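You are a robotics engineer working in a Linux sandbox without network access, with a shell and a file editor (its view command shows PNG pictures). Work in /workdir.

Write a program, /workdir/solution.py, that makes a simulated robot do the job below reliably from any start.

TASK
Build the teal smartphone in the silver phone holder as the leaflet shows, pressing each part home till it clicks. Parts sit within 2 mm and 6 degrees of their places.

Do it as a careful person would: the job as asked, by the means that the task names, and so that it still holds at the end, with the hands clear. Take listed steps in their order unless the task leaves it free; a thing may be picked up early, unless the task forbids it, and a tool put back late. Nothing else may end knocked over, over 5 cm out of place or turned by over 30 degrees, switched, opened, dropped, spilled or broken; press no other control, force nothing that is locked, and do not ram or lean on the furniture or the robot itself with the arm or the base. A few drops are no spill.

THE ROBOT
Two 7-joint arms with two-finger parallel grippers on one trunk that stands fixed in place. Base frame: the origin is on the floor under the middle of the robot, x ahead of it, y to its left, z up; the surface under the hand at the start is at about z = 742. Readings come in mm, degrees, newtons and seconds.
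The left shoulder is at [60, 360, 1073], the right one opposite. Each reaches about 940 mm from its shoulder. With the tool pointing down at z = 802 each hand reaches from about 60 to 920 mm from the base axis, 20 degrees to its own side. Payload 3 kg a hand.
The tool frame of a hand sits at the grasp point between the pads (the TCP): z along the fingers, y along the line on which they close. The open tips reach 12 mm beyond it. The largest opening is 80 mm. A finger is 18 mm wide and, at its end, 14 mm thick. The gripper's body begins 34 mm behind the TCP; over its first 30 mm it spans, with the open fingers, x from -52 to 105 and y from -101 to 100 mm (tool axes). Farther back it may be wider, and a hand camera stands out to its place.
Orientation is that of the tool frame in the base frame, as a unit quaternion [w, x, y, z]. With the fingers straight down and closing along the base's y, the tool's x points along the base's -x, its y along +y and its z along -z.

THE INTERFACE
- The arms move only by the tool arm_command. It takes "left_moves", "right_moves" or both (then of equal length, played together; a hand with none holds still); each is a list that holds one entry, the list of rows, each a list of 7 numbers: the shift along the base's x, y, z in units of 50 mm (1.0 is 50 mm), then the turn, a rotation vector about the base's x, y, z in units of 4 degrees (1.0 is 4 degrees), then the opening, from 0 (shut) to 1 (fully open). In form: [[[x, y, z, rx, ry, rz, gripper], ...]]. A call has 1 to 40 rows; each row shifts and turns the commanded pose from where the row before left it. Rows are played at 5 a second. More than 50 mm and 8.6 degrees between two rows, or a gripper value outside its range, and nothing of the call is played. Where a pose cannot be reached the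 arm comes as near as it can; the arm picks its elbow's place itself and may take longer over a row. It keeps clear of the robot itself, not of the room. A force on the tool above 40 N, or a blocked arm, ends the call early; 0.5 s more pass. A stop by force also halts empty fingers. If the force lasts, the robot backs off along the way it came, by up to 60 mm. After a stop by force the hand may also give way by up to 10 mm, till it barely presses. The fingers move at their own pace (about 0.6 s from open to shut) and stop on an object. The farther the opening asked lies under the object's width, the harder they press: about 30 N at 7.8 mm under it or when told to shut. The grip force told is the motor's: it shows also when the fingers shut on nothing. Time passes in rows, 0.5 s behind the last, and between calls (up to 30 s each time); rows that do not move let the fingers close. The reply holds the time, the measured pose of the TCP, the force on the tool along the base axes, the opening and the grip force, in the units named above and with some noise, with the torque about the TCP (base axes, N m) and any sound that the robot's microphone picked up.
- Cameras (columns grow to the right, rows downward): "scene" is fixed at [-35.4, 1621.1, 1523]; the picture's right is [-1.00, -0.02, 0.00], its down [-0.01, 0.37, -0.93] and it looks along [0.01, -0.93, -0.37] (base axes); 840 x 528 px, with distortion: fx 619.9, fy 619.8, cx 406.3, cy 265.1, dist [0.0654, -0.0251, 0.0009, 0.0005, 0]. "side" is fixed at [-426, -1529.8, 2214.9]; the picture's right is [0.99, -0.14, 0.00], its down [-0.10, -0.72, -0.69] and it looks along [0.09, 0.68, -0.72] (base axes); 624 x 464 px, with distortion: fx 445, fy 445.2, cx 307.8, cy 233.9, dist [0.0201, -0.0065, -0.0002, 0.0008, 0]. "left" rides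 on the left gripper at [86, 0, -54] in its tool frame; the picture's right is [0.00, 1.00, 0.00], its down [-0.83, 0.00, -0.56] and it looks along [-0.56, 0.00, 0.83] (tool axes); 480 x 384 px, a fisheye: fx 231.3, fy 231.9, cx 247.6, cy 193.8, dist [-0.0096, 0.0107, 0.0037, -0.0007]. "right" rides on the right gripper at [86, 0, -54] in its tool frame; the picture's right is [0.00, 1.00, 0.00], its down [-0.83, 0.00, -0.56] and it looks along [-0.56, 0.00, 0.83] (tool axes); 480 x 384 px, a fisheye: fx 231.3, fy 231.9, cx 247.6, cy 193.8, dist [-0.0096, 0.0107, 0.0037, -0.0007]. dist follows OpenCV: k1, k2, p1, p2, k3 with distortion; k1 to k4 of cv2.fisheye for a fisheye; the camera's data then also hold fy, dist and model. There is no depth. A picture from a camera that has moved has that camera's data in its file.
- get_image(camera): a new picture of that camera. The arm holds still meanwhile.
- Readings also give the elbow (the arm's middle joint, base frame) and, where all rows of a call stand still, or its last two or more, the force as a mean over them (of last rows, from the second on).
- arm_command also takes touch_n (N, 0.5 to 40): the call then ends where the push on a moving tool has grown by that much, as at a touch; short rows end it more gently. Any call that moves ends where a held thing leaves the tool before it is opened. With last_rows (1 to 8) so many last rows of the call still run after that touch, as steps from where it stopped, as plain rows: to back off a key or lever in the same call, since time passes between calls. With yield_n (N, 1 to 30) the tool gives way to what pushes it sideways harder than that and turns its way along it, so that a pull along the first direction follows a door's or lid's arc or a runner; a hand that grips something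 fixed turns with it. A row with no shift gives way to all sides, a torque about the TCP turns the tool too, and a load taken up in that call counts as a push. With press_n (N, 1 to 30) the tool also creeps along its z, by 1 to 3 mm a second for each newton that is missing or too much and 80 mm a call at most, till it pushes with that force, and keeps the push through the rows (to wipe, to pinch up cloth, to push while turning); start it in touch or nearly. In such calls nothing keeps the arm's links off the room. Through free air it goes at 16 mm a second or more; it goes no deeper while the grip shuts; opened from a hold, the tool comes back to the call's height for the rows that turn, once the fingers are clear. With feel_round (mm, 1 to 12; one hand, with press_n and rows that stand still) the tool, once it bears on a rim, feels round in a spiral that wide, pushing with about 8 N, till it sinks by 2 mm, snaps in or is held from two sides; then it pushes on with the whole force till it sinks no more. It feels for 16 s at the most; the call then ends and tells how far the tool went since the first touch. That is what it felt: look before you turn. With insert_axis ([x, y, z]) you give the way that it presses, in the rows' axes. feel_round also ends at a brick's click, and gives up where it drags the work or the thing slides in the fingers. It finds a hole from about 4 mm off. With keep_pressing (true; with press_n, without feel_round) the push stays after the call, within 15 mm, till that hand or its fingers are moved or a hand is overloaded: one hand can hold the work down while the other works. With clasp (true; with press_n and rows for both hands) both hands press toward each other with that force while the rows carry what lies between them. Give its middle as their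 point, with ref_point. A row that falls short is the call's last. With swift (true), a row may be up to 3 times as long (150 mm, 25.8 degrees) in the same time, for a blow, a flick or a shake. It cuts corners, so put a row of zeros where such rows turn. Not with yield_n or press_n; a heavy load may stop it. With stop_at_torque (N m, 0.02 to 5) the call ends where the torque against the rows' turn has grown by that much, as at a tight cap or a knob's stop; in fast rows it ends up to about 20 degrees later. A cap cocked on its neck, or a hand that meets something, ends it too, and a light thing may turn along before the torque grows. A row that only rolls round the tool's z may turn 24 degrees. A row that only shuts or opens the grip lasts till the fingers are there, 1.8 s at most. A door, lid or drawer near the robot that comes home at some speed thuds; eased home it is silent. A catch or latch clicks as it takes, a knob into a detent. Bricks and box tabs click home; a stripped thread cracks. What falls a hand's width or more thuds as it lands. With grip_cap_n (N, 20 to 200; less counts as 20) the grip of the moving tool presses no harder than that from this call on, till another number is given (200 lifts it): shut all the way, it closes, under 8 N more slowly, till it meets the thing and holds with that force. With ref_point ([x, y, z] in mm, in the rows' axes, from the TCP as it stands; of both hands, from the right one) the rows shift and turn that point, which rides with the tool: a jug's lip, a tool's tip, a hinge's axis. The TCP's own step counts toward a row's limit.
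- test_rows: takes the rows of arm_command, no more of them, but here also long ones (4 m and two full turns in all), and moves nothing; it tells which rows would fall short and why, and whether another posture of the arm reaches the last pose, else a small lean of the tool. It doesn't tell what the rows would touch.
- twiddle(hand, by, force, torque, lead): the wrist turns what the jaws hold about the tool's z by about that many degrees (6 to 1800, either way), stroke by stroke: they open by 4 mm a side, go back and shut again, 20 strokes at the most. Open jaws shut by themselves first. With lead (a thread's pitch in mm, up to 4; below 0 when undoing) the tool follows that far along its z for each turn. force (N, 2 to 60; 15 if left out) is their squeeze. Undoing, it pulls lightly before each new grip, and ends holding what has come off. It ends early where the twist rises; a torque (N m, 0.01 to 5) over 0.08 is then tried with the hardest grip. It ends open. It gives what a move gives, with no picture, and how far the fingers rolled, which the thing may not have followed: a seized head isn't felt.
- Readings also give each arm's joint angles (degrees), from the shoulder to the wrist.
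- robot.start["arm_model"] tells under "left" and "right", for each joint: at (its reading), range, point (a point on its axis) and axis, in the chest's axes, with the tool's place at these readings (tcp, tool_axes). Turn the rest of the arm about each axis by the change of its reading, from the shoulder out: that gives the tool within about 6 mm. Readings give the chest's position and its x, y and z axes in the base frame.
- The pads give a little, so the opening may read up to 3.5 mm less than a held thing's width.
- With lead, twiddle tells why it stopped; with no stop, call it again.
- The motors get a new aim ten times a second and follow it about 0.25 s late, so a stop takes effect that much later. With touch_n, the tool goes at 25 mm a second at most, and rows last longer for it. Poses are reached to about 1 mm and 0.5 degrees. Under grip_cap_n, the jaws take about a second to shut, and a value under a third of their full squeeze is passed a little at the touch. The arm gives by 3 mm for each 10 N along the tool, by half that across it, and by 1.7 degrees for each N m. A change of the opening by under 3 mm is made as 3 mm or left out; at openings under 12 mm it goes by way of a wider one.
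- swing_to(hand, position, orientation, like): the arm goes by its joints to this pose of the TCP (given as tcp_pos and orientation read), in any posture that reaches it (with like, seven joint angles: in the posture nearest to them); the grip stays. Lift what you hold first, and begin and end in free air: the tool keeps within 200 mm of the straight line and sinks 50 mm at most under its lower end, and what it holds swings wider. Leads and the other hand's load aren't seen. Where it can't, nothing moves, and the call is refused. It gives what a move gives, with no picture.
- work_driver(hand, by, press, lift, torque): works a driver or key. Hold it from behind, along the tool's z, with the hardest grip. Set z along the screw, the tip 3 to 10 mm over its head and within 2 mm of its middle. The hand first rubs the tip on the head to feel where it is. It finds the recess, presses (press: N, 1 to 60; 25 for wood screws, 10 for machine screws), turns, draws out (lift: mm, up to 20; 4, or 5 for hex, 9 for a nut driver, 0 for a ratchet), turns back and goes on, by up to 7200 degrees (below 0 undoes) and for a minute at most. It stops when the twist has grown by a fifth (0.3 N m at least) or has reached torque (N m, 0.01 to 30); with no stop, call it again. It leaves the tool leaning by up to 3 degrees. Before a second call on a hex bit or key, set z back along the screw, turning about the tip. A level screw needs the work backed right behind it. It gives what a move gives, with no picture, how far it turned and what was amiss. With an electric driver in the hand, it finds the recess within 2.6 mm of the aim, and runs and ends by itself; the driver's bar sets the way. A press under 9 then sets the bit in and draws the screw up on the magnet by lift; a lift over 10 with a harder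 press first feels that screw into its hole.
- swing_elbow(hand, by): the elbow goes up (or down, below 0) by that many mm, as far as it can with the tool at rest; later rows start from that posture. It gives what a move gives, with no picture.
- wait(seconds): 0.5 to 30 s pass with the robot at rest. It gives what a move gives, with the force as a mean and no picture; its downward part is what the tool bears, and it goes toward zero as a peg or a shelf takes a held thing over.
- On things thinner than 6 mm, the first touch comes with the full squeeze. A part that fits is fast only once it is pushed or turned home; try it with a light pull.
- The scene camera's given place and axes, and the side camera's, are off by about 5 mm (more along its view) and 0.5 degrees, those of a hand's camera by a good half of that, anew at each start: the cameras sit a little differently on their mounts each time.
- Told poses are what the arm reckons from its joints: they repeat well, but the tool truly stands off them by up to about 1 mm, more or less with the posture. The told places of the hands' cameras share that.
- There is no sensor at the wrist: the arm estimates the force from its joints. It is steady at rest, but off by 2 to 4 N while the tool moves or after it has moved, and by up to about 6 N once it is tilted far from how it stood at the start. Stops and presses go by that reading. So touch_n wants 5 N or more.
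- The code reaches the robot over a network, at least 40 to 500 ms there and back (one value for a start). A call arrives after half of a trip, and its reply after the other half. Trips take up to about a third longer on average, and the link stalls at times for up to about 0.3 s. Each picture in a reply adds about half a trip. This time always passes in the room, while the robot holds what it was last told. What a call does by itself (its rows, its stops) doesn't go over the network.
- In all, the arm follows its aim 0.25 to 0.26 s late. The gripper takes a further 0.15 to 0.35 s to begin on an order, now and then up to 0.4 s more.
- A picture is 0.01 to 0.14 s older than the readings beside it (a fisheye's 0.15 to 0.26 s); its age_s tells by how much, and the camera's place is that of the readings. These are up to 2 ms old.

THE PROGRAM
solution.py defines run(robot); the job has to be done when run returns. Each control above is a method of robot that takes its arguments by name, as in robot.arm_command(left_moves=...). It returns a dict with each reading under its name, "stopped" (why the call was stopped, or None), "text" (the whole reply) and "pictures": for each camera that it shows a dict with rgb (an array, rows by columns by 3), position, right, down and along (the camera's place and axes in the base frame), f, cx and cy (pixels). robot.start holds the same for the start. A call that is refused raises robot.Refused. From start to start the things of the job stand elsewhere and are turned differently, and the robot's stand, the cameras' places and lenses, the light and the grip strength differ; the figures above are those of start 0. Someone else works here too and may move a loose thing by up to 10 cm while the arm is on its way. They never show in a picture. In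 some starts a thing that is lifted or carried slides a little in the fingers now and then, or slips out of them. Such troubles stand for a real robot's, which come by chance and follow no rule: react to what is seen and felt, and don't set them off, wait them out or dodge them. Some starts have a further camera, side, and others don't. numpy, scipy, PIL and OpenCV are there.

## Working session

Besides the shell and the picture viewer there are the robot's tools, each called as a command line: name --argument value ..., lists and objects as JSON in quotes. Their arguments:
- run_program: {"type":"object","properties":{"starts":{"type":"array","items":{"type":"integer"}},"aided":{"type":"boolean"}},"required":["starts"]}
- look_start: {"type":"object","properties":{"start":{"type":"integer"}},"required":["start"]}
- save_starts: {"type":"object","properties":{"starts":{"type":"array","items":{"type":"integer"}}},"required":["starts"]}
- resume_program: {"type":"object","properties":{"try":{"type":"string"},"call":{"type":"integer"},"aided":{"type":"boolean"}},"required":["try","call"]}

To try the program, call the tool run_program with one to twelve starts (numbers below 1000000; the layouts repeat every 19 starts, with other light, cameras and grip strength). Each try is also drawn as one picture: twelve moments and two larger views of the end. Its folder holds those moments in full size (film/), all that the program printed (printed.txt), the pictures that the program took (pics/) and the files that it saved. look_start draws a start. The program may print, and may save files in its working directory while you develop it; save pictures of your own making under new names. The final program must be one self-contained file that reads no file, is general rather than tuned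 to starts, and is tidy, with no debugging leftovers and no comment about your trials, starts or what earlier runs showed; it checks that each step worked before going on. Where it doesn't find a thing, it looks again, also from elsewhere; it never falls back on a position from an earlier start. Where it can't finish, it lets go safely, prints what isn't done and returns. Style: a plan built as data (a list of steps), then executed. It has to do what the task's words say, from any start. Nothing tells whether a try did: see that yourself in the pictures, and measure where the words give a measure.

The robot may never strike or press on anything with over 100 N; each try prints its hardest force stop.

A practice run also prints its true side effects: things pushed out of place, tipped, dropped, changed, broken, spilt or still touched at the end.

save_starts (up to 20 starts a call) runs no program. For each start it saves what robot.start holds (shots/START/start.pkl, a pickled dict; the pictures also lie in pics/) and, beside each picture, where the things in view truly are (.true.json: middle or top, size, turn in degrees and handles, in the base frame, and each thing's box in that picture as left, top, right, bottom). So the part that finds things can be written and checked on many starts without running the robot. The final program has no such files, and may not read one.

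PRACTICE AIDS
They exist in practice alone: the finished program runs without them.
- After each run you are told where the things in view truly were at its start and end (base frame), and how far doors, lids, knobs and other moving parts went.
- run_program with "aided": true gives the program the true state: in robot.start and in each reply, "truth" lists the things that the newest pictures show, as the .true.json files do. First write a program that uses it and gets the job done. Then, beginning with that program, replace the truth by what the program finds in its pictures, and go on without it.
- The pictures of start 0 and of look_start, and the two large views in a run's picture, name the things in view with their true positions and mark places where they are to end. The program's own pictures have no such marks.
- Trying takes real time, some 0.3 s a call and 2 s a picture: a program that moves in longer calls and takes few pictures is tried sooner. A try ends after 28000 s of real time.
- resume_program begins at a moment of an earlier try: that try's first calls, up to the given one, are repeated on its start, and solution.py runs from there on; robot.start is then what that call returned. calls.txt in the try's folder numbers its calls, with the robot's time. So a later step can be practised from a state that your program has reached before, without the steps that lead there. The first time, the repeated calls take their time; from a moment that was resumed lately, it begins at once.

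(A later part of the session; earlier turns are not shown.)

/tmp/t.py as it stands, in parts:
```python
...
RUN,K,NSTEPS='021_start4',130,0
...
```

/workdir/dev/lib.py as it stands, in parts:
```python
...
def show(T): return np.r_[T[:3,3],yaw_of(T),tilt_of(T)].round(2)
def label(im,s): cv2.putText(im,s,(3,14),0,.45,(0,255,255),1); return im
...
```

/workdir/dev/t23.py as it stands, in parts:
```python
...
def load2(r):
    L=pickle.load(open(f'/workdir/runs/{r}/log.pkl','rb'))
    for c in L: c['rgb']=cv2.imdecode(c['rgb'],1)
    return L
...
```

run_program --starts '[21,25,26,27,28,29,30,31,33,34,36,24]' --aided true

```text
start 21: the program ran to its end; ended at 86 s after 32 calls; force stops 0; side effects: none; picture: runs/031_start21/film.png
truly, at the start (base frame, mm): phone frame middle [580.0, 172.0, 745.0], turned 120.0 degrees; main board middle [737.0, 28.0, 756.0], turned -87.0 degrees; charging board middle [511.0, -102.0, 745.0], turned 4.0 degrees; processor shield middle [540.0, -463.0, 744.0], turned 56.0 degrees; earpiece middle [493.0, 2.0, 745.0], turned -83.0 degrees; main camera middle [522.0, -171.0, 745.0], turned 63.0 degrees; wide camera middle [589.0, -470.0, 745.0], turned 24.0 degrees; zoom camera middle [708.0, -314.0, 745.0], turned 48.0 degrees; loudspeaker middle [536.0, -353.0, 745.0], turned -179.0 degrees; vibration unit middle [589.0, -60.0, 744.0], turned -1.0 degrees; slim battery middle [733.0, 118.0, 756.0], turned -87.0 degrees; back cover middle [618.0, 33.0, 748.0], turned 82.0 degrees; lens cap middle [756.0, -489.0, 744.0], turned -11.0 degrees; lens cap middle [481.0, -423.0, 743.0], turned 23.0 degrees; fingerprint reader middle [587.0, -356.0, 744.0], turned -129.0 degrees; board rest middle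 [737.0, 28.0, 747.0], turned -87.0 degrees
truly, at the end (base frame, mm): phone frame middle [580.0, 172.0, 745.0], turned 120.0 degrees; main board middle [737.0, 28.0, 756.0], turned -87.0 degrees; charging board middle [511.0, -102.0, 745.0], turned 4.0 degrees; processor shield middle [540.0, -463.0, 744.0], turned 56.0 degrees; earpiece middle [493.0, 2.0, 745.0], turned -83.0 degrees; main camera middle [522.0, -171.0, 745.0], turned 63.0 degrees; zoom camera middle [708.0, -314.0, 745.0], turned 48.0 degrees; loudspeaker middle [536.0, -353.0, 745.0], turned -179.0 degrees; vibration unit middle [589.0, -60.0, 744.0], turned -1.0 degrees; slim battery middle [733.0, 118.0, 756.0], turned -87.0 degrees; back cover middle [618.0, 33.0, 748.0], turned 82.0 degrees; lens cap middle [481.0, -423.0, 743.0], turned 23.0 degrees; fingerprint reader middle [587.0, -356.0, 744.0], turned -129.0 degrees; cleaning caddy middle [535.0, 465.0, 757.0], turned -90.0 degrees; screen cleaner bottle middle [720.0, 565.0, 791.0], turned -90.0 degrees; spray cap middle [720.0, 500.0, 756.0], turned -90.0 degrees
the left hand fell short of its aim; trying again
the left hand fell short of its aim; trying again
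the left hand fell short of its aim; trying again
Giving up: could not prepare
Not fitted: phone frame, charging board, main board, earpiece, radio shield, processor shield, wide camera, main camera, zoom camera, loudspeaker, vibration unit, headphone port, battery, back cover, lens cap, lens cap, lens cap, fingerprint reader
 {} t 85.3 real 56 cpu 11

start 25: the program ran to its end; ended at 2420 s after 1315 calls; force stops 0; side effects: none; picture: runs/031_start25/film.png
truly, at the start (base frame, mm): phone frame middle [495.0, -61.0, 745.0], turned 84.0 degrees; main board middle [647.0, 80.0, 756.0], turned -82.0 degrees; charging board middle [544.0, -136.0, 753.0], turned -27.0 degrees; processor shield middle [640.0, -348.0, 744.0], turned 176.0 degrees; radio shield middle [683.0, -348.0, 744.0], turned -112.0 degrees; earpiece middle [578.0, -357.0, 745.0], turned 20.0 degrees; main camera middle [492.0, -271.0, 745.0], turned 160.0 degrees; wide camera middle [412.0, -129.0, 745.0], turned -149.0 degrees; zoom camera middle [492.0, -391.0, 745.0], turned 57.0 degrees; loudspeaker middle [488.0, -517.0, 745.0], turned 22.0 degrees; vibration unit middle [528.0, -302.0, 744.0], turned -75.0 degrees; headphone port middle [444.0, -196.0, 745.0], turned 141.0 degrees; slim battery middle [635.0, 169.0, 756.0], turned -82.0 degrees; back cover middle [473.0, 129.0, 748.0], turned 37.0 degrees; lens cap middle [442.0, -486.0, 744.0], turned -3.0 degrees; lens cap middle [520.0, -343.0, 744.0], turned -23.0 degrees
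truly, at the end (base frame, mm): phone frame middle [580.0, -180.0, 759.0], turned -90.0 degrees; main board middle [617.0, -180.0, 762.0], turned -90.0 degrees; charging board middle [526.0, -180.0, 762.0], turned -90.0 degrees; processor shield middle [606.0, -165.0, 763.0], turned -90.0 degrees; radio shield middle [606.0, -196.0, 763.0], turned -90.0 degrees; main camera middle [627.0, -164.0, 764.0], turned -180.0 degrees; wide camera middle [627.0, -180.0, 764.0], turned 90.0 degrees; zoom camera middle [627.0, -196.0, 764.0], turned 90.0 degrees; loudspeaker middle [526.0, -166.0, 764.0], turned 90.0 degrees; slim battery middle [567.0, -180.0, 762.0], turned -90.0 degrees; back cover middle [580.0, -180.0, 765.0], turned -90.0 degrees; lens cap middle [627.0, -196.0, 772.0], turned 25.0 degrees; fingerprint reader middle [596.0, -180.0, 772.0], turned -3.0 degrees; cleaning caddy middle [435.0, 465.0, 757.0], turned -90.0 degrees; screen cleaner bottle middle [620.0, 565.0, 791.0], turned -90.0 degrees; spray cap middle [620.0, 500.0, 756.0], turned -90.0 degrees
phone frame: the right hand was stopped: stopped in row 4 (right hand): the held thing left the tool; the commanded pose is now the measured one; trying again
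phone frame: the right hand was stopped: stopped in row 18 (right hand): the held thing left the tool; the commanded pose is now the measured one; trying again
main board: the right hand was stopped: stopped in row 19 (right hand): the held thing left the tool; the commanded pose is now the measured one; trying again
earpiece: the right hand was stopped: stopped in row 5 (right hand): the held thing left the tool; the commanded pose is now the measured one; trying again
loudspeaker: it slid in the fingers; trying again
The phone is built.
phon:24 char:10 main:13 earp:13 radi:8 proc:6 wide:6 main:6 zoom:6 loud:10 vibr:6 head:6 batt:6 back:10 lens:6 lens:6 lens:6 fing:6 {'snap': 17} t 2420.2 real 2378 cpu 367

start 26: the program ran to its end; ended at 2331 s after 1331 calls; force stops 0; side effects: none; picture: runs/031_start26/film.png
truly, at the start (base frame, mm): phone frame middle [426.0, 109.0, 745.0], turned -80.0 degrees; main board middle [557.0, 242.0, 756.0], turned -90.0 degrees; charging board middle [452.0, 198.0, 745.0], turned -92.0 degrees; processor shield middle [449.0, -107.0, 744.0], turned -120.0 degrees; radio shield middle [436.0, -198.0, 744.0], turned 102.0 degrees; earpiece middle [557.0, -155.0, 745.0], turned -178.0 degrees; main camera middle [450.0, -332.0, 745.0], turned -115.0 degrees; wide camera middle [395.0, -192.0, 745.0], turned 0.0 degrees; zoom camera middle [407.0, -79.0, 745.0], turned -149.0 degrees; loudspeaker middle [530.0, -243.0, 745.0], turned 153.0 degrees; vibration unit middle [415.0, -377.0, 744.0], turned 129.0 degrees; headphone port middle [524.0, -134.0, 745.0], turned -178.0 degrees; slim battery middle [557.0, 332.0, 756.0], turned -90.0 degrees; back cover middle [461.0, 321.0, 748.0], turned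 -160.0 degrees; lens cap middle [582.0, -196.0, 744.0], turned -35.0 degrees; lens cap middle [343.0, -134.0, 744.0], turned -101.0 degrees
truly, at the end (base frame, mm): phone frame middle [530.0, -30.0, 759.0], turned -90.0 degrees; main board middle [566.0, -30.0, 762.0], turned -90.0 degrees; slim battery middle [516.0, -30.0, 762.0], turned -89.0 degrees; back cover middle [530.0, -30.0, 765.0], turned -90.0 degrees; lens cap middle [576.0, -14.0, 772.0], turned -74.0 degrees; lens cap middle [576.0, -46.0, 772.0], turned 26.0 degrees; fingerprint reader middle [545.0, -31.0, 772.0], turned -2.0 degrees; cleaning caddy middle [385.0, 615.0, 757.0], turned -90.0 degrees; dust brush middle [565.0, 525.0, 793.0], turned -90.0 degrees; swab tube middle [567.0, 585.0, 784.0], turned -90.0 degrees; spray cap middle [570.0, 650.0, 756.0], turned -90.0 degrees; board rest middle [557.0, 242.0, 747.0], turned -90.0 degrees
fingerprint reader: the left hand was stopped: stopped in row 11 (left hand): the held thing left the tool; the commanded pose is now the measured one; trying again
fingerprint reader: the fingers did not close on it squarely; trying again
fingerprint reader: the fingers did not close on it squarely; trying again
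fingerprint reader: the fingers did not close on it squarely; trying again
fingerprint reader: the fingers did not close on it squarely; trying again
fingerprint reader: the fingers did not close on it squarely; trying again
Giving up: the fingerprint reader did not go home
Not fitted: fingerprint reader
phon:6 char:6 main:6 earp:6 radi:6 proc:6 wide:6 main:6 zoom:6 loud:6 vibr:6 head:6 batt:6 back:6 lens:6 lens:8 lens:6 {'snap': 16} t 2330.8 real 2243 cpu 345

start 27: the program ran to its end; ended at 2175 s after 1234 calls; force stops 1, the hardest at 40 N; side effects: none; picture: runs/031_start27/film.png
truly, at the start (base frame, mm): phone frame middle [443.0, 70.0, 745.0], turned 151.0 degrees; main board middle [622.0, 194.0, 756.0], turned -96.0 degrees; charging board middle [510.0, -169.0, 745.0], turned -101.0 degrees; processor shield middle [421.0, -130.0, 744.0], turned -32.0 degrees; radio shield middle [529.0, -86.0, 744.0], turned 32.0 degrees; earpiece middle [450.0, -335.0, 745.0], turned 102.0 degrees; main camera middle [651.0, -297.0, 745.0], turned 81.0 degrees; wide camera middle [656.0, -369.0, 745.0], turned 18.0 degrees; zoom camera middle [714.0, -173.0, 745.0], turned 42.0 degrees; loudspeaker middle [590.0, -182.0, 745.0], turned 159.0 degrees; vibration unit middle [587.0, 31.0, 744.0], turned 59.0 degrees; slim battery middle [632.0, 284.0, 756.0], turned -96.0 degrees; back cover middle [474.0, 282.0, 748.0], turned 47.0 degrees; lens cap middle [594.0, -348.0, 744.0], turned -127.0 degrees; lens cap middle [542.0, 50.0, 744.0], turned 28.0 degrees; fingerprint reader middle [539.0, 90.0, 744.0], turned 22.0 degrees
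truly, at the end (base frame, mm): phone frame middle [580.0, -29.0, 759.0], turned -90.0 degrees; charging board middle [525.0, -29.0, 762.0], turned -90.0 degrees; main camera middle [626.0, -13.0, 764.0], turned 90.0 degrees; wide camera middle [626.0, -29.0, 764.0], turned -1.0 degrees; zoom camera middle [626.0, -45.0, 764.0], turned 91.0 degrees; slim battery middle [566.0, -29.0, 762.0], turned -90.0 degrees; back cover middle [580.0, -29.0, 765.0], turned -90.0 degrees; lens cap middle [626.0, -30.0, 772.0], turned -96.0 degrees; lens cap middle [626.0, -14.0, 772.0], turned 40.0 degrees; lens cap middle [626.0, -46.0, 772.0], turned 49.0 degrees; fingerprint reader middle [596.0, -29.0, 772.0], turned -24.0 degrees; cleaning caddy middle [435.0, 615.0, 757.0], turned -90.0 degrees; dust brush middle [615.0, 525.0, 793.0], turned -90.0 degrees; swab tube middle [617.0, 585.0, 784.0], turned -90.0 degrees; spray cap middle [620.0, 650.0, 756.0], turned -90.0 degrees; screen cleaner bottle middle [620.0, 715.0, 791.0], turned -90.0 degrees
radio shield: the right hand was stopped: stopped in row 2 (right hand): the force on the tool passed its limit at 40 N (the readings are from after the stop); the commanded pose is now the measured one; trying again
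The phone is built.
phon:10 char:6 main:6 earp:6 radi:8 proc:6 wide:6 main:6 zoom:8 loud:6 vibr:8 head:6 batt:6 back:14 lens:6 lens:6 lens:6 fing:6 {'snap': 17} t 2175.1 real 1962 cpu 262

start 28: the program ran to its end; ended at 1983 s after 1171 calls; force stops 0; side effects: none; picture: runs/031_start28/film.png
truly, at the start (base frame, mm): phone frame middle [617.0, 386.0, 745.0], turned -81.0 degrees; main board middle [763.0, 222.0, 756.0], turned -104.0 degrees; charging board middle [576.0, 298.0, 755.0], turned -63.0 degrees; processor shield middle [786.0, -386.0, 744.0], turned -72.0 degrees; radio shield middle [656.0, -110.0, 744.0], turned 144.0 degrees; earpiece middle [552.0, -77.0, 745.0], turned -44.0 degrees; main camera middle [561.0, -18.0, 745.0], turned 14.0 degrees; wide camera middle [735.0, -213.0, 745.0], turned -93.0 degrees; zoom camera middle [509.0, -290.0, 745.0], turned 164.0 degrees; loudspeaker middle [541.0, -213.0, 745.0], turned 163.0 degrees; vibration unit middle [650.0, 119.0, 744.0], turned -151.0 degrees; slim battery middle [784.0, 310.0, 756.0], turned -104.0 degrees; back cover middle [585.0, 268.0, 748.0], turned -115.0 degrees; lens cap middle [606.0, -261.0, 744.0], turned 98.0 degrees; lens cap middle [575.0, 186.0, 744.0], turned -172.0 degrees; lens cap middle [536.0, 27.0, 744.0], turned -7.0 degrees
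truly, at the end (base frame, mm): phone frame middle [680.0, 20.0, 759.0], turned -90.0 degrees; main board middle [716.0, 20.0, 762.0], turned -90.0 degrees; charging board middle [625.0, 20.0, 762.0], turned -90.0 degrees; zoom camera middle [726.0, 4.0, 764.0], turned -89.0 degrees; slim battery middle [666.0, 20.0, 762.0], turned -90.0 degrees; back cover middle [680.0, 20.0, 765.0], turned -90.0 degrees; lens cap middle [726.0, 20.0, 772.0], turned 179.0 degrees; lens cap middle [726.0, 36.0, 772.0], turned -21.0 degrees; fingerprint reader middle [696.0, 20.0, 772.0], turned -25.0 degrees; cleaning caddy middle [535.0, 665.0, 757.0], turned -90.0 degrees
earpiece: the left hand was stopped: stopped in row 15 (left hand): the held thing left the tool; the commanded pose is now the measured one; trying again
The phone is built.
phon:6 char:6 main:6 earp:13 radi:6 proc:6 wide:6 main:6 zoom:6 loud:6 vibr:10 head:8 batt:6 back:6 lens:6 lens:6 lens:6 fing:6 {'snap': 17} t 1982.9 real 2043 cpu 329

start 29: the program ran to its end; ended at 1825 s after 1103 calls; force stops 0; side effects: none; picture: runs/031_start29/film.png
truly, at the start (base frame, mm): phone frame middle [450.0, 143.0, 745.0], turned -95.0 degrees; main board middle [592.0, 194.0, 756.0], turned -87.0 degrees; charging board middle [413.0, -117.0, 745.0], turned -63.0 degrees; processor shield middle [376.0, -267.0, 744.0], turned -3.0 degrees; radio shield middle [437.0, -243.0, 744.0], turned 42.0 degrees; earpiece middle [518.0, 51.0, 745.0], turned 30.0 degrees; main camera middle [566.0, -181.0, 745.0], turned -102.0 degrees; wide camera middle [514.0, -120.0, 745.0], turned 69.0 degrees; zoom camera middle [559.0, -149.0, 745.0], turned -79.0 degrees; loudspeaker middle [532.0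, -316.0, 745.0], turned -59.0 degrees; vibration unit middle [591.0, -148.0, 744.0], turned -151.0 degrees; headphone port middle [330.0, -300.0, 744.0], turned 115.0 degrees; slim battery middle [587.0, 284.0, 756.0], turned -87.0 degrees; back cover middle [493.0, 302.0, 748.0], turned -3.0 degrees; lens cap middle [357.0, -126.0, 744.0], turned -171.0 degrees; lens cap middle [370.0, -35.0, 744.0], turned 160.0 degrees
truly, at the end (base frame, mm): phone frame middle [530.0, -30.0, 759.0], turned -90.0 degrees; main board middle [566.0, -30.0, 762.0], turned -90.0 degrees; charging board middle [475.0, -30.0, 762.0], turned -90.0 degrees; zoom camera middle [576.0, -46.0, 764.0], turned -92.0 degrees; slim battery middle [516.0, -30.0, 762.0], turned -90.0 degrees; back cover middle [530.0, -30.0, 765.0], turned -90.0 degrees; lens cap middle [576.0, -14.0, 772.0], turned -168.0 degrees; lens cap middle [576.0, -30.0, 772.0], turned -172.0 degrees; lens cap middle [576.0, -46.0, 772.0], turned 58.0 degrees; fingerprint reader middle [546.0, -30.0, 772.0], turned -92.0 degrees; cleaning caddy middle [385.0, 615.0, 757.0], turned -90.0 degrees; dust brush middle [565.0, 525.0, 793.0], turned -90.0 degrees; swab tube middle [567.0, 585.0, 784.0], turned -90.0 degrees; spray cap middle [570.0, 650.0, 756.0], turned -90.0 degrees
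lens cap: the right hand was stopped: stopped in row 4 (right hand): the held thing left the tool; the commanded pose is now the measured one; trying again
The phone is built.
phon:6 char:6 main:6 earp:6 radi:6 proc:6 wide:6 main:6 zoom:6 loud:6 vibr:6 head:8 batt:6 back:6 lens:6 lens:6 lens:13 fing:6 {'snap': 17} t 1824.5 real 1815 cpu 275

start 30: the program ran to its end; ended at 1863 s after 1051 calls; force stops 0; side effects: none; picture: runs/031_start30/film.png
truly, at the start (base frame, mm): phone frame middle [611.0, 132.0, 745.0], turned -12.0 degrees; main board middle [756.0, 209.0, 756.0], turned -100.0 degrees; charging board middle [666.0, 58.0, 745.0], turned 143.0 degrees; processor shield middle [591.0, -179.0, 744.0], turned -45.0 degrees; radio shield middle [754.0, -107.0, 744.0], turned 158.0 degrees; earpiece middle [572.0, 34.0, 745.0], turned -74.0 degrees; main camera middle [788.0, -277.0, 745.0], turned 157.0 degrees; wide camera middle [788.0, -183.0, 745.0], turned 38.0 degrees; zoom camera middle [531.0, 16.0, 745.0], turned 163.0 degrees; loudspeaker middle [554.0, -240.0, 745.0], turned 160.0 degrees; vibration unit middle [623.0, -277.0, 744.0], turned 102.0 degrees; headphone port middle [676.0, -148.0, 745.0], turned -19.0 degrees; slim battery middle [772.0, 297.0, 756.0], turned -100.0 degrees; back cover middle [579.0, 303.0, 748.0], turned -135.0 degrees; lens cap middle [709.0, -202.0, 744.0], turned 8.0 degrees; lens cap middle [516.0, -210.0, 744.0], turned 143.0 degrees
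truly, at the end (base frame, mm): phone frame middle [680.0, -30.0, 759.0], turned -90.0 degrees; main board middle [716.0, -30.0, 762.0], turned -90.0 degrees; charging board middle [625.0, -30.0, 762.0], turned -90.0 degrees; main camera middle [726.0, -14.0, 764.0], turned -180.0 degrees; zoom camera middle [726.0, -46.0, 764.0], turned 90.0 degrees; back cover middle [680.0, -30.0, 765.0], turned -90.0 degrees; lens cap middle [726.0, -14.0, 772.0], turned 148.0 degrees; lens cap middle [726.0, -46.0, 772.0], turned 51.0 degrees; lens cap middle [726.0, -30.0, 772.0], turned 165.0 degrees; fingerprint reader middle [696.0, -30.0, 772.0], turned -140.0 degrees; cleaning caddy middle [535.0, 615.0, 757.0], turned -90.0 degrees; dust brush middle [715.0, 525.0, 793.0], turned -90.0 degrees; swab tube middle [717.0, 585.0, 784.0], turned -90.0 degrees; spray cap middle [720.0, 650.0, 756.0], turned -90.0 degrees; screen cleaner bottle middle [720.0, 715.0, 791.0], turned -90.0 degrees
The phone is built.
phon:6 char:6 main:6 earp:6 radi:6 proc:6 wide:6 main:6 zoom:6 loud:6 vibr:6 head:6 batt:6 back:6 lens:6 lens:6 lens:6 fing:6 {'snap': 17} t 1862.9 real 1755 cpu 253

start 31: the program ran to its end; ended at 2175 s after 1095 calls; force stops 0; side effects: none; picture: runs/031_start31/film.png
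truly, at the start (base frame, mm): phone frame middle [508.0, 35.0, 745.0], turned -94.0 degrees; main board middle [643.0, 171.0, 756.0], turned -95.0 degrees; charging board middle [428.0, 39.0, 748.0], turned -112.0 degrees; processor shield middle [640.0, -20.0, 744.0], turned 34.0 degrees; radio shield middle [630.0, -310.0, 744.0], turned -12.0 degrees; earpiece middle [715.0, -212.0, 745.0], turned 80.0 degrees; main camera middle [640.0, -223.0, 745.0], turned 79.0 degrees; wide camera middle [596.0, -154.0, 745.0], turned -128.0 degrees; zoom camera middle [404.0, -423.0, 745.0], turned -36.0 degrees; loudspeaker middle [591.0, -222.0, 745.0], turned -164.0 degrees; vibration unit middle [398.0, -148.0, 744.0], turned -84.0 degrees; headphone port middle [569.0, -166.0, 745.0], turned 3.0 degrees; slim battery middle [651.0, 261.0, 756.0], turned -95.0 degrees; back cover middle [491.0, 175.0, 748.0], turned 125.0 degrees; lens cap middle [571.0, -276.0, 744.0], turned 50.0 degrees; lens cap middle [632.0, -165.0, 744.0], turned 22.0 degrees
truly, at the end (base frame, mm): phone frame middle [580.0, -80.0, 759.0], turned -90.0 degrees; main board middle [616.0, -80.0, 762.0], turned -90.0 degrees; charging board middle [525.0, -80.0, 762.0], turned -90.0 degrees; main camera middle [627.0, -64.0, 764.0], turned 90.0 degrees; wide camera middle [627.0, -80.0, 764.0], turned 180.0 degrees; zoom camera middle [627.0, -96.0, 764.0], turned 90.0 degrees; slim battery middle [566.0, -80.0, 762.0], turned -91.0 degrees; back cover middle [580.0, -80.0, 765.0], turned -90.0 degrees; lens cap middle [627.0, -80.0, 772.0], turned 67.0 degrees; lens cap middle [627.0, -64.0, 772.0], turned 38.0 degrees; lens cap middle [627.0, -96.0, 772.0], turned -173.0 degrees; fingerprint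 reader middle [596.0, -80.0, 772.0], turned -25.0 degrees; cleaning caddy middle [435.0, 565.0, 757.0], turned -90.0 degrees; swab tube middle [617.0, 535.0, 784.0], turned -90.0 degrees; dust brush middle [615.0, 475.0, 793.0], turned -90.0 degrees; screen cleaner bottle middle [620.0, 665.0, 791.0], turned -90.0 degrees
The phone is built.
phon:10 char:6 main:6 earp:6 radi:6 proc:8 wide:6 main:6 zoom:6 loud:6 vibr:6 head:6 batt:6 back:6 lens:6 lens:6 lens:6 fing:6 {'snap': 17} t 2175.2 real 1974 cpu 275

start 33: the program ran to its end; ended at 1186 s after 666 calls; force stops 0; side effects: none; picture: runs/031_start33/film.png
truly, at the start (base frame, mm): phone frame middle [443.0, 339.0, 745.0], turned -92.0 degrees; main board middle [604.0, 230.0, 756.0], turned -105.0 degrees; charging board middle [431.0, -76.0, 750.0], turned -29.0 degrees; processor shield middle [581.0, -301.0, 744.0], turned 39.0 degrees; radio shield middle [381.0, -121.0, 744.0], turned 69.0 degrees; earpiece middle [546.0, -159.0, 745.0], turned -157.0 degrees; main camera middle [571.0, -121.0, 745.0], turned -31.0 degrees; wide camera middle [482.0, -274.0, 745.0], turned -49.0 degrees; zoom camera middle [649.0, 53.0, 745.0], turned -22.0 degrees; loudspeaker middle [613.0, -133.0, 745.0], turned 47.0 degrees; vibration unit middle [347.0, -363.0, 744.0], turned 63.0 degrees; slim battery middle [627.0, 317.0, 756.0], turned -105.0 degrees; back cover middle [423.0, 70.0, 748.0], turned 119.0 degrees; lens cap middle [504.0, -143.0, 744.0], turned 34.0 degrees; lens cap middle [413.0, -169.0, 744.0], turned 106.0 degrees; fingerprint reader middle [502.0, -191.0, 744.0], turned -148.0 degrees
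truly, at the end (base frame, mm): phone frame middle [530.0, -30.0, 759.0], turned -90.0 degrees; main board middle [566.0, -30.0, 762.0], turned -90.0 degrees; charging board middle [475.0, -30.0, 762.0], turned -90.0 degrees; processor shield middle [556.0, -14.0, 763.0], turned 90.0 degrees; radio shield middle [555.0, -45.0, 763.0], turned 90.0 degrees; earpiece middle [592.0, -30.0, 762.0], turned -90.0 degrees; main camera middle [577.0, -14.0, 764.0], turned 0.0 degrees; wide camera middle [576.0, -30.0, 764.0], turned -90.0 degrees; zoom camera middle [637.0, 50.0, 745.0], turned -50.0 degrees; loudspeaker middle [613.0, -133.0, 745.0], turned 47.0 degrees; vibration unit middle [347.0, -363.0, 744.0], turned 63.0 degrees; slim battery middle [627.0, 317.0, 756.0], turned -105.0 degrees; back cover middle [423.0, 70.0, 748.0], turned 119.0 degrees; lens cap middle [504.0, -143.0, 744.0], turned 34.0 degrees; lens cap middle [647.0, -56.0, 744.0], turned -61.0 degrees; lens cap middle [413.0, -169.0, 744.0], turned 106.0 degrees
zoom camera: the fingers did not close on it squarely; trying again
Giving up: the zoom camera was not found
Not fitted: zoom camera, loudspeaker, vibration unit, headphone port, battery, back cover, lens cap, lens cap, lens cap, fingerprint reader
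phon:10 char:6 main:6 earp:6 radi:6 proc:6 wide:6 main:6 {'snap': 7} t 1186.2 real 1380 cpu 248

start 34: the program ran to its end; ended at 1695 s after 1113 calls; force stops 0; side effects: none; picture: runs/031_start34/film.png
truly, at the start (base frame, mm): phone frame middle [602.0, 28.0, 745.0], turned 121.0 degrees; main board middle [749.0, 181.0, 756.0], turned -84.0 degrees; charging board middle [608.0, -147.0, 745.0], turned 156.0 degrees; processor shield middle [621.0, -269.0, 744.0], turned 18.0 degrees; radio shield middle [802.0, -270.0, 744.0], turned 63.0 degrees; earpiece middle [510.0, -338.0, 745.0], turned 157.0 degrees; main camera middle [635.0, -306.0, 745.0], turned 166.0 degrees; wide camera middle [595.0, -329.0, 745.0], turned -66.0 degrees; zoom camera middle [502.0, -96.0, 745.0], turned 102.0 degrees; loudspeaker middle [740.0, -194.0, 745.0], turned -171.0 degrees; vibration unit middle [692.0, -224.0, 744.0], turned 2.0 degrees; headphone port middle [497.0, -261.0, 745.0], turned 24.0 degrees; slim battery middle [740.0, 271.0, 756.0], turned -84.0 degrees; back cover middle [617.0, 234.0, 748.0], turned -1.0 degrees; lens cap middle [664.0, -398.0, 744.0], turned -5.0 degrees; lens cap middle [546.0, -246.0, 744.0], turned 163.0 degrees
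truly, at the end (base frame, mm): phone frame middle [680.0, -80.0, 759.0], turned -90.0 degrees; main board middle [716.0, -80.0, 762.0], turned -90.0 degrees; charging board middle [625.0, -80.0, 762.0], turned -90.0 degrees; main camera middle [726.0, -64.0, 764.0], turned -180.0 degrees; wide camera middle [726.0, -80.0, 764.0], turned -89.0 degrees; zoom camera middle [726.0, -96.0, 764.0], turned 90.0 degrees; slim battery middle [666.0, -80.0, 762.0], turned -90.0 degrees; back cover middle [680.0, -80.0, 765.0], turned -90.0 degrees; lens cap middle [726.0, -80.0, 772.0], turned -45.0 degrees; fingerprint reader middle [696.0, -80.0, 772.0], turned -157.0 degrees; cleaning caddy middle [535.0, 565.0, 757.0], turned -90.0 degrees; swab tube middle [717.0, 535.0, 784.0], turned -90.0 degrees; dust brush middle [715.0, 475.0, 793.0], turned -90.0 degrees; screen cleaner bottle middle [720.0, 665.0, 791.0], turned -90.0 degrees; spray cap middle [720.0, 600.0, 756.0], turned -90.0 degrees
The phone is built.
phon:6 char:6 main:8 earp:6 radi:6 proc:6 wide:6 main:6 zoom:6 loud:6 vibr:6 head:6 batt:6 back:6 lens:8 lens:6 lens:6 fing:6 {'snap': 17} t 1694.7 real 1695 cpu 251

start 36: the program ran to its end; ended at 2011 s after 1175 calls; force stops 0; side effects: none; picture: runs/031_start36/film.png
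truly, at the start (base frame, mm): phone frame middle [568.0, 283.0, 745.0], turned 145.0 degrees; main board middle [688.0, 171.0, 756.0], turned -88.0 degrees; charging board middle [510.0, 142.0, 756.0], turned 60.0 degrees; processor shield middle [471.0, -221.0, 744.0], turned -24.0 degrees; radio shield middle [534.0, -194.0, 744.0], turned 41.0 degrees; earpiece middle [458.0, -123.0, 745.0], turned 175.0 degrees; main camera middle [501.0, -35.0, 745.0], turned -2.0 degrees; wide camera middle [536.0, -388.0, 745.0], turned 66.0 degrees; zoom camera middle [673.0, -386.0, 745.0], turned 78.0 degrees; loudspeaker middle [662.0, -190.0, 745.0], turned 165.0 degrees; slim battery middle [684.0, 261.0, 756.0], turned -88.0 degrees; back cover middle [520.0, 149.0, 748.0], turned -80.0 degrees; lens cap middle [576.0, -251.0, 744.0], turned 13.0 degrees; lens cap middle [431.0, -285.0, 743.0], turned -134.0 degrees; fingerprint reader middle [508.0, -337.0, 744.0], turned -64.0 degrees; board rest middle [688.0, 171.0, 747.0], turned -88.0 degrees
truly, at the end (base frame, mm): phone frame middle [630.0, -79.0, 759.0], turned -90.0 degrees; main board middle [666.0, -79.0, 762.0], turned -90.0 degrees; charging board middle [575.0, -79.0, 762.0], turned -90.0 degrees; processor shield middle [655.0, -64.0, 763.0], turned -90.0 degrees; main camera middle [676.0, -63.0, 764.0], turned 0.0 degrees; wide camera middle [676.0, -79.0, 764.0], turned 0.0 degrees; zoom camera middle [676.0, -95.0, 764.0], turned 90.0 degrees; loudspeaker middle [575.0, -65.0, 764.0], turned -90.0 degrees; slim battery middle [616.0, -79.0, 762.0], turned -90.0 degrees; back cover middle [630.0, -79.0, 765.0], turned -90.0 degrees; lens cap middle [676.0, -63.0, 772.0], turned 60.0 degrees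; lens cap middle [676.0, -79.0, 772.0], turned 33.0 degrees; lens cap middle [676.0, -95.0, 772.0], turned -104.0 degrees; fingerprint reader middle [646.0, -79.0, 772.0], turned -61.0 degrees; cleaning caddy middle [485.0, 565.0, 757.0], turned -90.0 degrees; swab tube middle [667.0, 535.0, 784.0], turned -90.0 degrees
lens cap: it slid in the fingers; trying again
The phone is built.
phon:6 char:10 main:6 earp:6 radi:6 proc:6 wide:6 main:6 zoom:6 loud:6 vibr:6 head:8 batt:6 back:6 lens:6 lens:10 lens:8 fing:6 {'snap': 17} t 2010.6 real 1995 cpu 307

start 24: the program ran to its end; ended at 1984 s after 1161 calls; force stops 0; side effects: none; picture: runs/031_start24/film.png
truly, at the start (base frame, mm): phone frame middle [415.0, -47.0, 745.0], turned -88.0 degrees; main board middle [571.0, 32.0, 756.0], turned -76.0 degrees; charging board middle [392.0, -51.0, 749.0], turned -32.0 degrees; processor shield middle [325.0, -223.0, 742.0], turned -98.0 degrees; radio shield middle [359.0, -305.0, 744.0], turned 86.0 degrees; earpiece middle [362.0, -449.0, 745.0], turned 33.0 degrees; main camera middle [436.0, -365.0, 745.0], turned 22.0 degrees; wide camera middle [406.0, -467.0, 745.0], turned 12.0 degrees; zoom camera middle [422.0, -304.0, 745.0], turned -50.0 degrees; loudspeaker middle [517.0, -326.0, 745.0], turned 80.0 degrees; vibration unit middle [405.0, -130.0, 744.0], turned -125.0 degrees; headphone port middle [402.0, -350.0, 745.0], turned 14.0 degrees; slim battery middle [550.0, 120.0, 756.0], turned -76.0 degrees; back cover middle [425.0, 151.0, 748.0], turned -66.0 degrees; lens cap middle [347.0, -185.0, 744.0], turned -77.0 degrees; lens cap middle [374.0, -223.0, 744.0], turned 118.0 degrees
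truly, at the end (base frame, mm): phone frame middle [530.0, -180.0, 759.0], turned -90.0 degrees; charging board middle [475.0, -180.0, 762.0], turned -90.0 degrees; slim battery middle [516.0, -180.0, 762.0], turned -90.0 degrees; back cover middle [530.0, -180.0, 765.0], turned -90.0 degrees; lens cap middle [576.0, -180.0, 772.0], turned 179.0 degrees; fingerprint reader middle [546.0, -180.0, 772.0], turned 162.0 degrees; cleaning caddy middle [385.0, 465.0, 757.0], turned -90.0 degrees; screen cleaner bottle middle [570.0, 565.0, 791.0], turned -90.0 degrees; spray cap middle [570.0, 500.0, 756.0], turned -90.0 degrees; swab tube middle [567.0, 435.0, 784.0], turned -90.0 degrees; dust brush middle [565.0, 375.0, 793.0], turned -90.0 degrees; leaflet middle [733.0, 680.0, 875.0], turned -90.0 degrees
lens cap: the right hand was stopped: stopped in row 12 (right hand): the held thing left the tool; the commanded pose is now the measured one; trying again
The phone is built.
phon:10 char:6 main:6 earp:6 radi:6 proc:8 wide:6 main:6 zoom:6 loud:6 vibr:6 head:6 batt:6 back:6 lens:6 lens:6 lens:38 fing:6 {'snap': 17} t 1984.4 real 1913 cpu 296
```

```bash
cd /workdir; cp -r dev/src dev/src_031; cat runs/031_start21/events.txt | cut -c1-260; echo -----; sed -n '/== fingerprint/,$p' runs/031_start26/events.txt | cut -c1-230; echo -----;  sed -n '/== zoom/,$p' runs/031_start33/events.txt | cut -c1-250
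```

```text
10 cal left [-0.34  0.39  2.58 -0.19 -0.08  0.15] [678.4, -181.2, 742.0, -90.2, 0.0] [795.2, -164.2, 742.0, 4.0, 58.0]
10   ! move the left hand fell short of its aim ([666.2, -171.4, 805.4, -90.2, 0.2], 0.0, None, -9.2) 
10   ! move the left hand fell short of its aim ([664.6, -170.3, 934.4, -90.2, 0.4], 80.0, None, -5.2) 
10   ! move the left hand fell short of its aim ([662.9, -168.8, 953.7, -90.2, 0.4], 80.0, None, -4.8) 
10   unwind left [-9.0, -22.2, -26.6, 154.5, -13.4, 46.2, -24.3] [-23.0, -20.5, -12.0, 154.7, -5.7, 45.4, -30.2]
-----
135 == fingerprint reader t 1749.8 real 1721 n 869
137   measure left finger > fingerprint reader True [-0.67, 1.56, 0.0] [403.6, -239.1, 742.0, 16.1, 0.0] 
137   pick fingerprint reader cost 0.3 hold [0.0, 0.0, 1.3, -120.0, 0.0] seatyaw 45 15 23.0
137    sink 3.9/1 2.8/0 2.0/1 0.8/1 -0.6/1 xy [ 0.2 -0.2] F [ 0. -0.]
137   held w 13.7 18.4
138   ! move the left hand was stopped: stopped in row 11 (left hand): the held thing left the tool; the commanded pose is  ([496.8, -103.1, 787.6, -65.9, 0.1], 11.0, 11.0, 1.3) 
138   ! in lay
138   empty 11.0 0.2
142   gather [('finger', 438.0, -129.0, 1.38)]
144   measure right finger > fingerprint reader True [0.11, 1.26, 0.0] [438.1, -129.0, 742.0, -51.2, 0.0] ([437.0, -129.0], 742.0, 51.0, 180)
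144   pick fingerprint reader cost 0.0 hold [0.0, 0.0, 1.3, 135.0, 0.0] seatyaw 135 15 23.0
144    sink 3.5/-1 2.6/-1 1.4/-0 0.6/2 -0.5/2 xy [-0.  -0.1] F [-1.  0.]
144   held w 13.5 16.8
146    phone [-0.3   0.67  0.51] [-0.16  0.47 -0.23]
146    sink 4.5/-2 3.4/1 1.9/0 0.5/0 0.1/0 xy [ 0.5 -0.1] F [ 0. -0.]
148    phone [ 0.09 -0.31 -0.14] [-0.16  0.33 -0.1 ]
148   measure right finger > fingerprint reader True [-0.5, 1.63, -0.01] ('SEAT', [-0.2, 0.1, -0.1, -35.7, 0.1], 'off 0.25') ([546.0, -29.0], 770.0, 12.0, 180)
148   press [0.0, -0.0, 3.7, 180.0, 0.0] 0
148    sink 3.2/0 3.0/4 2.9/8 2.9/13 2.8/17 2.7/21 2.7/25 2.6/29 2.5/32 xy [0.4 0.2] F [-2. -4.]
150    phone [0.15 0.04 0.06] [-0.14  0.31  0.11]
150   measure right finger > fingerprint reader True [-0.01, 1.59, -0.04] ('SEAT', [0.2, -0.7, -0.1, -59.4, 0.1], 'off 0.77') ([545.0, -30.0], 770.0, 12.0, 180)
150   pick fingerprint reader cost 5.3 hold [2.8, -1.6, 1.3, 150.0, 0.0] seatyaw 150 15 23.0
150    sink 4.0/-0 2.1/-1 1.0/-0 0.3/-0 -0.2/0 xy [ 0.4 -0.3] F [-0.  0.]
150   held w 13.7 15.2
152    phone [-0.18 -0.21 -0.08] [-0.12  0.72 -0.14]
152    sink 3.6/-0 2.2/-1 1.5/-0 0.5/0 -0.6/-0 xy [ 0.2 -0.7] F [2. 2.]
154    phone [ 0.07  0.15 -0.02] [-0.22  0.56 -0.03]
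154   measure right finger > fingerprint reader True [-0.04, 1.64, -0.02] ('SEAT', [-0.3, -0.1, -0.2, -26.2, 0.2], 'off 0.33') ([546.0, -29.0], 770.0, 70.0, 180)
154   press [-0.0, 0.0, 3.7, 180.0, 0.0] 0
154    sink 3.0/2 2.9/6 2.8/11 2.7/14 2.7/19 2.6/22 2.5/26 2.5/29 2.4/33 xy [1.  0.2] F [ 2. -2.]
156    phone [-0.08 -0.13  0.06] [-0.18  0.42  0.13]
156   measure right finger > fingerprint reader True [-0.02, 1.49, -0.04] ('SEAT', [0.0, -0.9, 0.0, -77.0, 0.1], 'off 0.87') ([545.0, -30.0], 770.0, 70.0, 180)
156   pick fingerprint reader cost 4.5 hold [0.0, 0.0, 1.3, -60.0, 0.0] seatyaw 135 15 23.0
156    sink 2.9/1 2.0/1 0.7/1 0.2/1 xy [-0.2 -0.1] F [-1.  1.]
156   held w 13.7 18.6
158   slide 1
158    phone [-0.06  0.16 -0.07] [-0.22  0.53 -0.02]
158    sink 4.4/0 3.0/-1 2.1/-2 0.8/-2 -0.2/-2 xy [ 0.2 -0. ] F [-2. -1.]
160    phone [ 0.18 -0.02  0.04] [-0.18  0.48  0.06]
160   measure right finger > fingerprint reader True [-0.04, 1.58, -0.05] ('SEAT', [-0.4, 0.1, 0.2, 165.3, 0.3], 'off 0.39') ([546.0, -29.0], 770.0, -18.0, 175)
160   press [0.0, 0.0, 3.7, 180.0, 0.0] 0
160    sink 2.9/2 2.9/3 2.9/6 2.8/10 2.7/14 2.7/18 2.6/22 2.5/26 2.5/30 xy [1.  0.4] F [ 0. -1.]
162    phone [-0.18 -0.06 -0.09] [-0.18  0.33  0.14]
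162   measure right finger > fingerprint reader True [-0.05, 1.57, -0.04] ('SEAT', [0.2, -0.6, -0.4, 150.4, 0.3], 'off 0.66') ([545.0, -30.0], 770.0, -18.0, 180)
162   pick fingerprint reader cost 4.9 hold [-0.5, 0.9, 1.3, -60.0, 0.0] seatyaw 135 15 23.0
162    sink 3.6/-0 2.8/-1 1.5/-1 0.2/-0 0.3/-1 -0.9/-0 xy [0.7 0.1] F [-1.  0.]
162   ! grasp the fingers did not close on it squarely ([545.2, -29.8, 770.4, 0.8, 0.4], 22.5, 16.6, -7.4) 
164    phone [ 0.09 -0.1   0.15] [-0.19  0.28  0.17]
164   measure right finger > fingerprint reader True [-0.04, 1.55, -0.03] ('SEAT', [0.2, -0.7, -0.2, 109.9, 0.3], 'off 0.72') ([545.0, -30.0], 770.0, -17.0, 180)
164   pick fingerprint reader cost 4.3 hold [-0.3, -0.1, 4.2, 15.0, 16.0] seatyaw False 15 23.0
164    sink 1.2/-0 0.1/-0 xy [0.1 0.1] F [ 0. -0.]
164   empty 11.0 0.0
164   ! grasp the fingers did not close on it squarely ([545.3, -30.1, 773.6, 35.6, 16.6], 23.0, 11.0, -1.4) 
166    phone [ 0.06  0.15 -0.13] [-0.26  0.33  0.09]
166   measure right finger > fingerprint reader True [-0.03, 1.56, -0.02] ('SEAT', [-0.0, 0.2, -0.5, 53.0, 0.3], 'off 0.21') ([546.0, -30.0], 770.0, -15.0, 180)
166   pick fingerprint reader cost 5.0 hold [-0.2, -0.8, 5.4, 75.0, 24.0] seatyaw False 15 23.0
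166    sink -0.7/-0 xy [-0.  -0.6] F [-0.  0.]
166   empty 10.4 0.4
166   ! grasp the fingers did not close on it squarely ([545.6, -30.8, 774.0, 38.2, 24.9], 23.4, 10.4, 1.0) 
168    phone [ 0.24 -0.06 -0.04] [0.21 0.17 0.04]
168   measure right finger > fingerprint reader True [-0.02, 1.63, -0.03] ('SEAT', [-0.1, 0.4, -0.4, 36.6, 0.3], 'off 0.46') ([547.0, -30.0], 770.0, -14.0, 180)
168   pick fingerprint reader cost 4.9 hold [-0.0, -0.3, 4.2, 90.0, 16.0] seatyaw False 15 23.0
168    sink 0.8/-0 -0.2/-0 xy [-0.7 -0.3] F [0. 1.]
168   empty 10.3 0.0
168   ! grasp the fingers did not close on it squarely ([546.7, -30.6, 773.9, 36.6, 16.2], 23.2, 10.3, 6.9) 
170    phone [-0.21 -0.    0.09] [0.33 0.13 0.05]
170   measure right finger > fingerprint reader True [-0.03, 1.66, -0.03] ('SEAT', [0.0, 0.4, -0.3, 11.8, 0.3], 'off 0.36') ([547.0, -30.0], 770.0, -13.0, 180)
170   pick fingerprint reader cost 4.5 hold [-0.3, -0.2, 4.2, -150.0, 16.0] seatyaw False 15 23.0
170    sink 0.7/-0 0.3/-2 0.0/-3 xy [-0.1  0.2] F [-2. -0.]
170   empty 10.8 0.1
170   ! grasp the fingers did not close on it squarely ([546.7, -29.6, 773.9, 131.7, 16.2], 22.9, 10.8, 19.7) 
172    phone [0.04 0.14 0.05] [0.3  0.18 0.01]
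172   measure right finger > fingerprint reader True [-0.03, 1.62, -0.04] ('SEAT', [0.3, 0.6, 0.0, -14.0, 0.3], 'off 0.69') ([547.0, -30.0], 770.0, -14.0, 180)
172   pick fingerprint reader cost 4.6 hold [0.0, 0.0, 1.3, 135.0, 0.0] seatyaw 135 15 23.0
172    sink 4.0/1 2.9/2 0.7/0 0.7/-1 0.0/-1 xy [-0.1 -0.4] F [1. 1.]
172   held w 13.7 18.0
174   slide 1
174    phone [-0.04 -0.21 -0.09] [ 0.41  0.09 -0.  ]
174    sink 4.0/1 2.5/1 1.6/0 0.4/-1 0.4/-2 -0.8/-1 xy [-0.2  0.2] F [0. 1.]
176    phone [-0.06 -0.04 -0.05] [ 0.43 -0.04  0.02]
176   measure right finger > fingerprint reader True [-0.04, 1.64, -0.01] ('SEAT', [-0.4, -0.5, -0.4, -31.9, 0.2], 'off 0.60') ([546.0, -30.0], 770.0, 0.0, 180)
176   press [-0.0, -0.0, 3.7, 180.0, 0.0] 0
176    sink 2.9/2 2.8/7 2.7/9 2.5/14 2.4/19 2.4/22 2.3/26 2.3/29 2.2/34 xy [0.2 0.8] F [-6. -1.]
-----
83 == zoom camera t 920.8 real 1099 n 466
85   measure left zoom c > zoom camera True [1.8, 0.85, 0.0] [649.4, 52.1, 742.0, 157.1, 0.0] ([649.0, 53.0], 742.0, -22.0, 0)
85   pick zoom camera cost 3.9 hold [-10.3, -6.0, 1.7, -150.0, 8.0] seatyaw False 17.6 25.6
85    sink 10.8/0 10.1/-1 8.7/1 7.4/1 6.0/1 5.0/2 4.1/1 4.2/4 4.2/7 xy [ 0.4 -0.1] F [1. 1.]
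85    sink  xy [-0.8 -0.3] F [0. 0.]
85   empty 10.2 0.0
85   ! grasp the fingers did not close on it squarely ([660.7, 53.6, 743.3, 7.1, 7.5], 25.1, 10.2, -10.2) 
87   measure left zoom c > zoom camera False [-0.77, -0.7, 0.0] [647.3, 45.9, 745.0, -117.4, 0.0] ([637.0, 50.0], 742.0, -50.0, 0)
89   measure left zoom c > radio shield True [0.77, 0.59, 0.0] [637.3, 49.0, 742.0, 130.5, 0.0] ([555.0, -45.0], 761.0, 90.0, 0)
108   seek zoom camera False [([637.0, 50.0], 742.0, -50.0, 0)]
108   seek zoom camera [308.7, 359.7, 742.0, 176.7, 0.0] [([637.0, 50.0], 742.0, -50.0, 0)]
110   measure left zoom c > zoom camera False [-1.29, -2.07, 0.0] [308.1, 359.7, 741.0, 178.5, 0.0] ([637.0, 50.0], 742.0, -50.0, 0)
129   seek zoom camera False [([637.0, 50.0], 742.0, -50.0, 0)]
129   seek zoom camera False [([637.0, 50.0], 742.0, -50.0, 0)]
```

```bash
cd /workdir/dev; cat > t30.py <<'E'
from t23 import *
# t30.py RUN k...: montage of logged pictures; RUN:k picks another run
r=sys.argv[1]; Ls={}; ims=[]
for a in sys.argv[2:]:
    if ':' in a: r,a=a.split(':')
    k=int(a); L=Ls.setdefault(r,None) or load2(r); Ls[r]=L
    c=L[k]; im=c['rgb'][:,:,::-1].copy()
    ims.append(label(cv2.resize(im[110:320,130:360],None,fx=2,fy=2,interpolation=cv2.INTER_CUBIC),'%s %d %s'%(r,k,c['hand'])))
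    print(k,show(c['H']))
while len(ims)%3: ims.append(0*ims[0])
cv2.imwrite('/workdir/v/a.png',np.vstack([np.hstack(ims[i:i+3]) for i in range(0,len(ims),3)]))
E
python t30.py 031_start26 135 142 143 146 147 144 031_start33:83 84 85 86 87 88
```

```text
135 [ 403.62 -238.22  786.8  -104.95    0.11]
142 [ 437.97 -129.52  787.2   -13.55    0.16]
143 [ 438.05 -129.32  787.4    76.19    0.26]
146 [546.52 -28.99 805.8   49.18   0.11]
147 [546.62 -28.91 806.8  -40.86   0.11]
144 [ 438.1  -129.04  742.9    83.51    0.16]
83 [643.86  52.56 786.6  -42.45   0.26]
84 [639.26  52.16 786.6   47.54   0.26]
85 [639.11  51.98 787.1   47.29   0.11]
86 [644.03  52.61 787.5  -42.56   0.16]
87 [643.02  43.19 787.1  -43.43   0.11]
88 [642.62  43.31 786.4   46.52   0.11]
```

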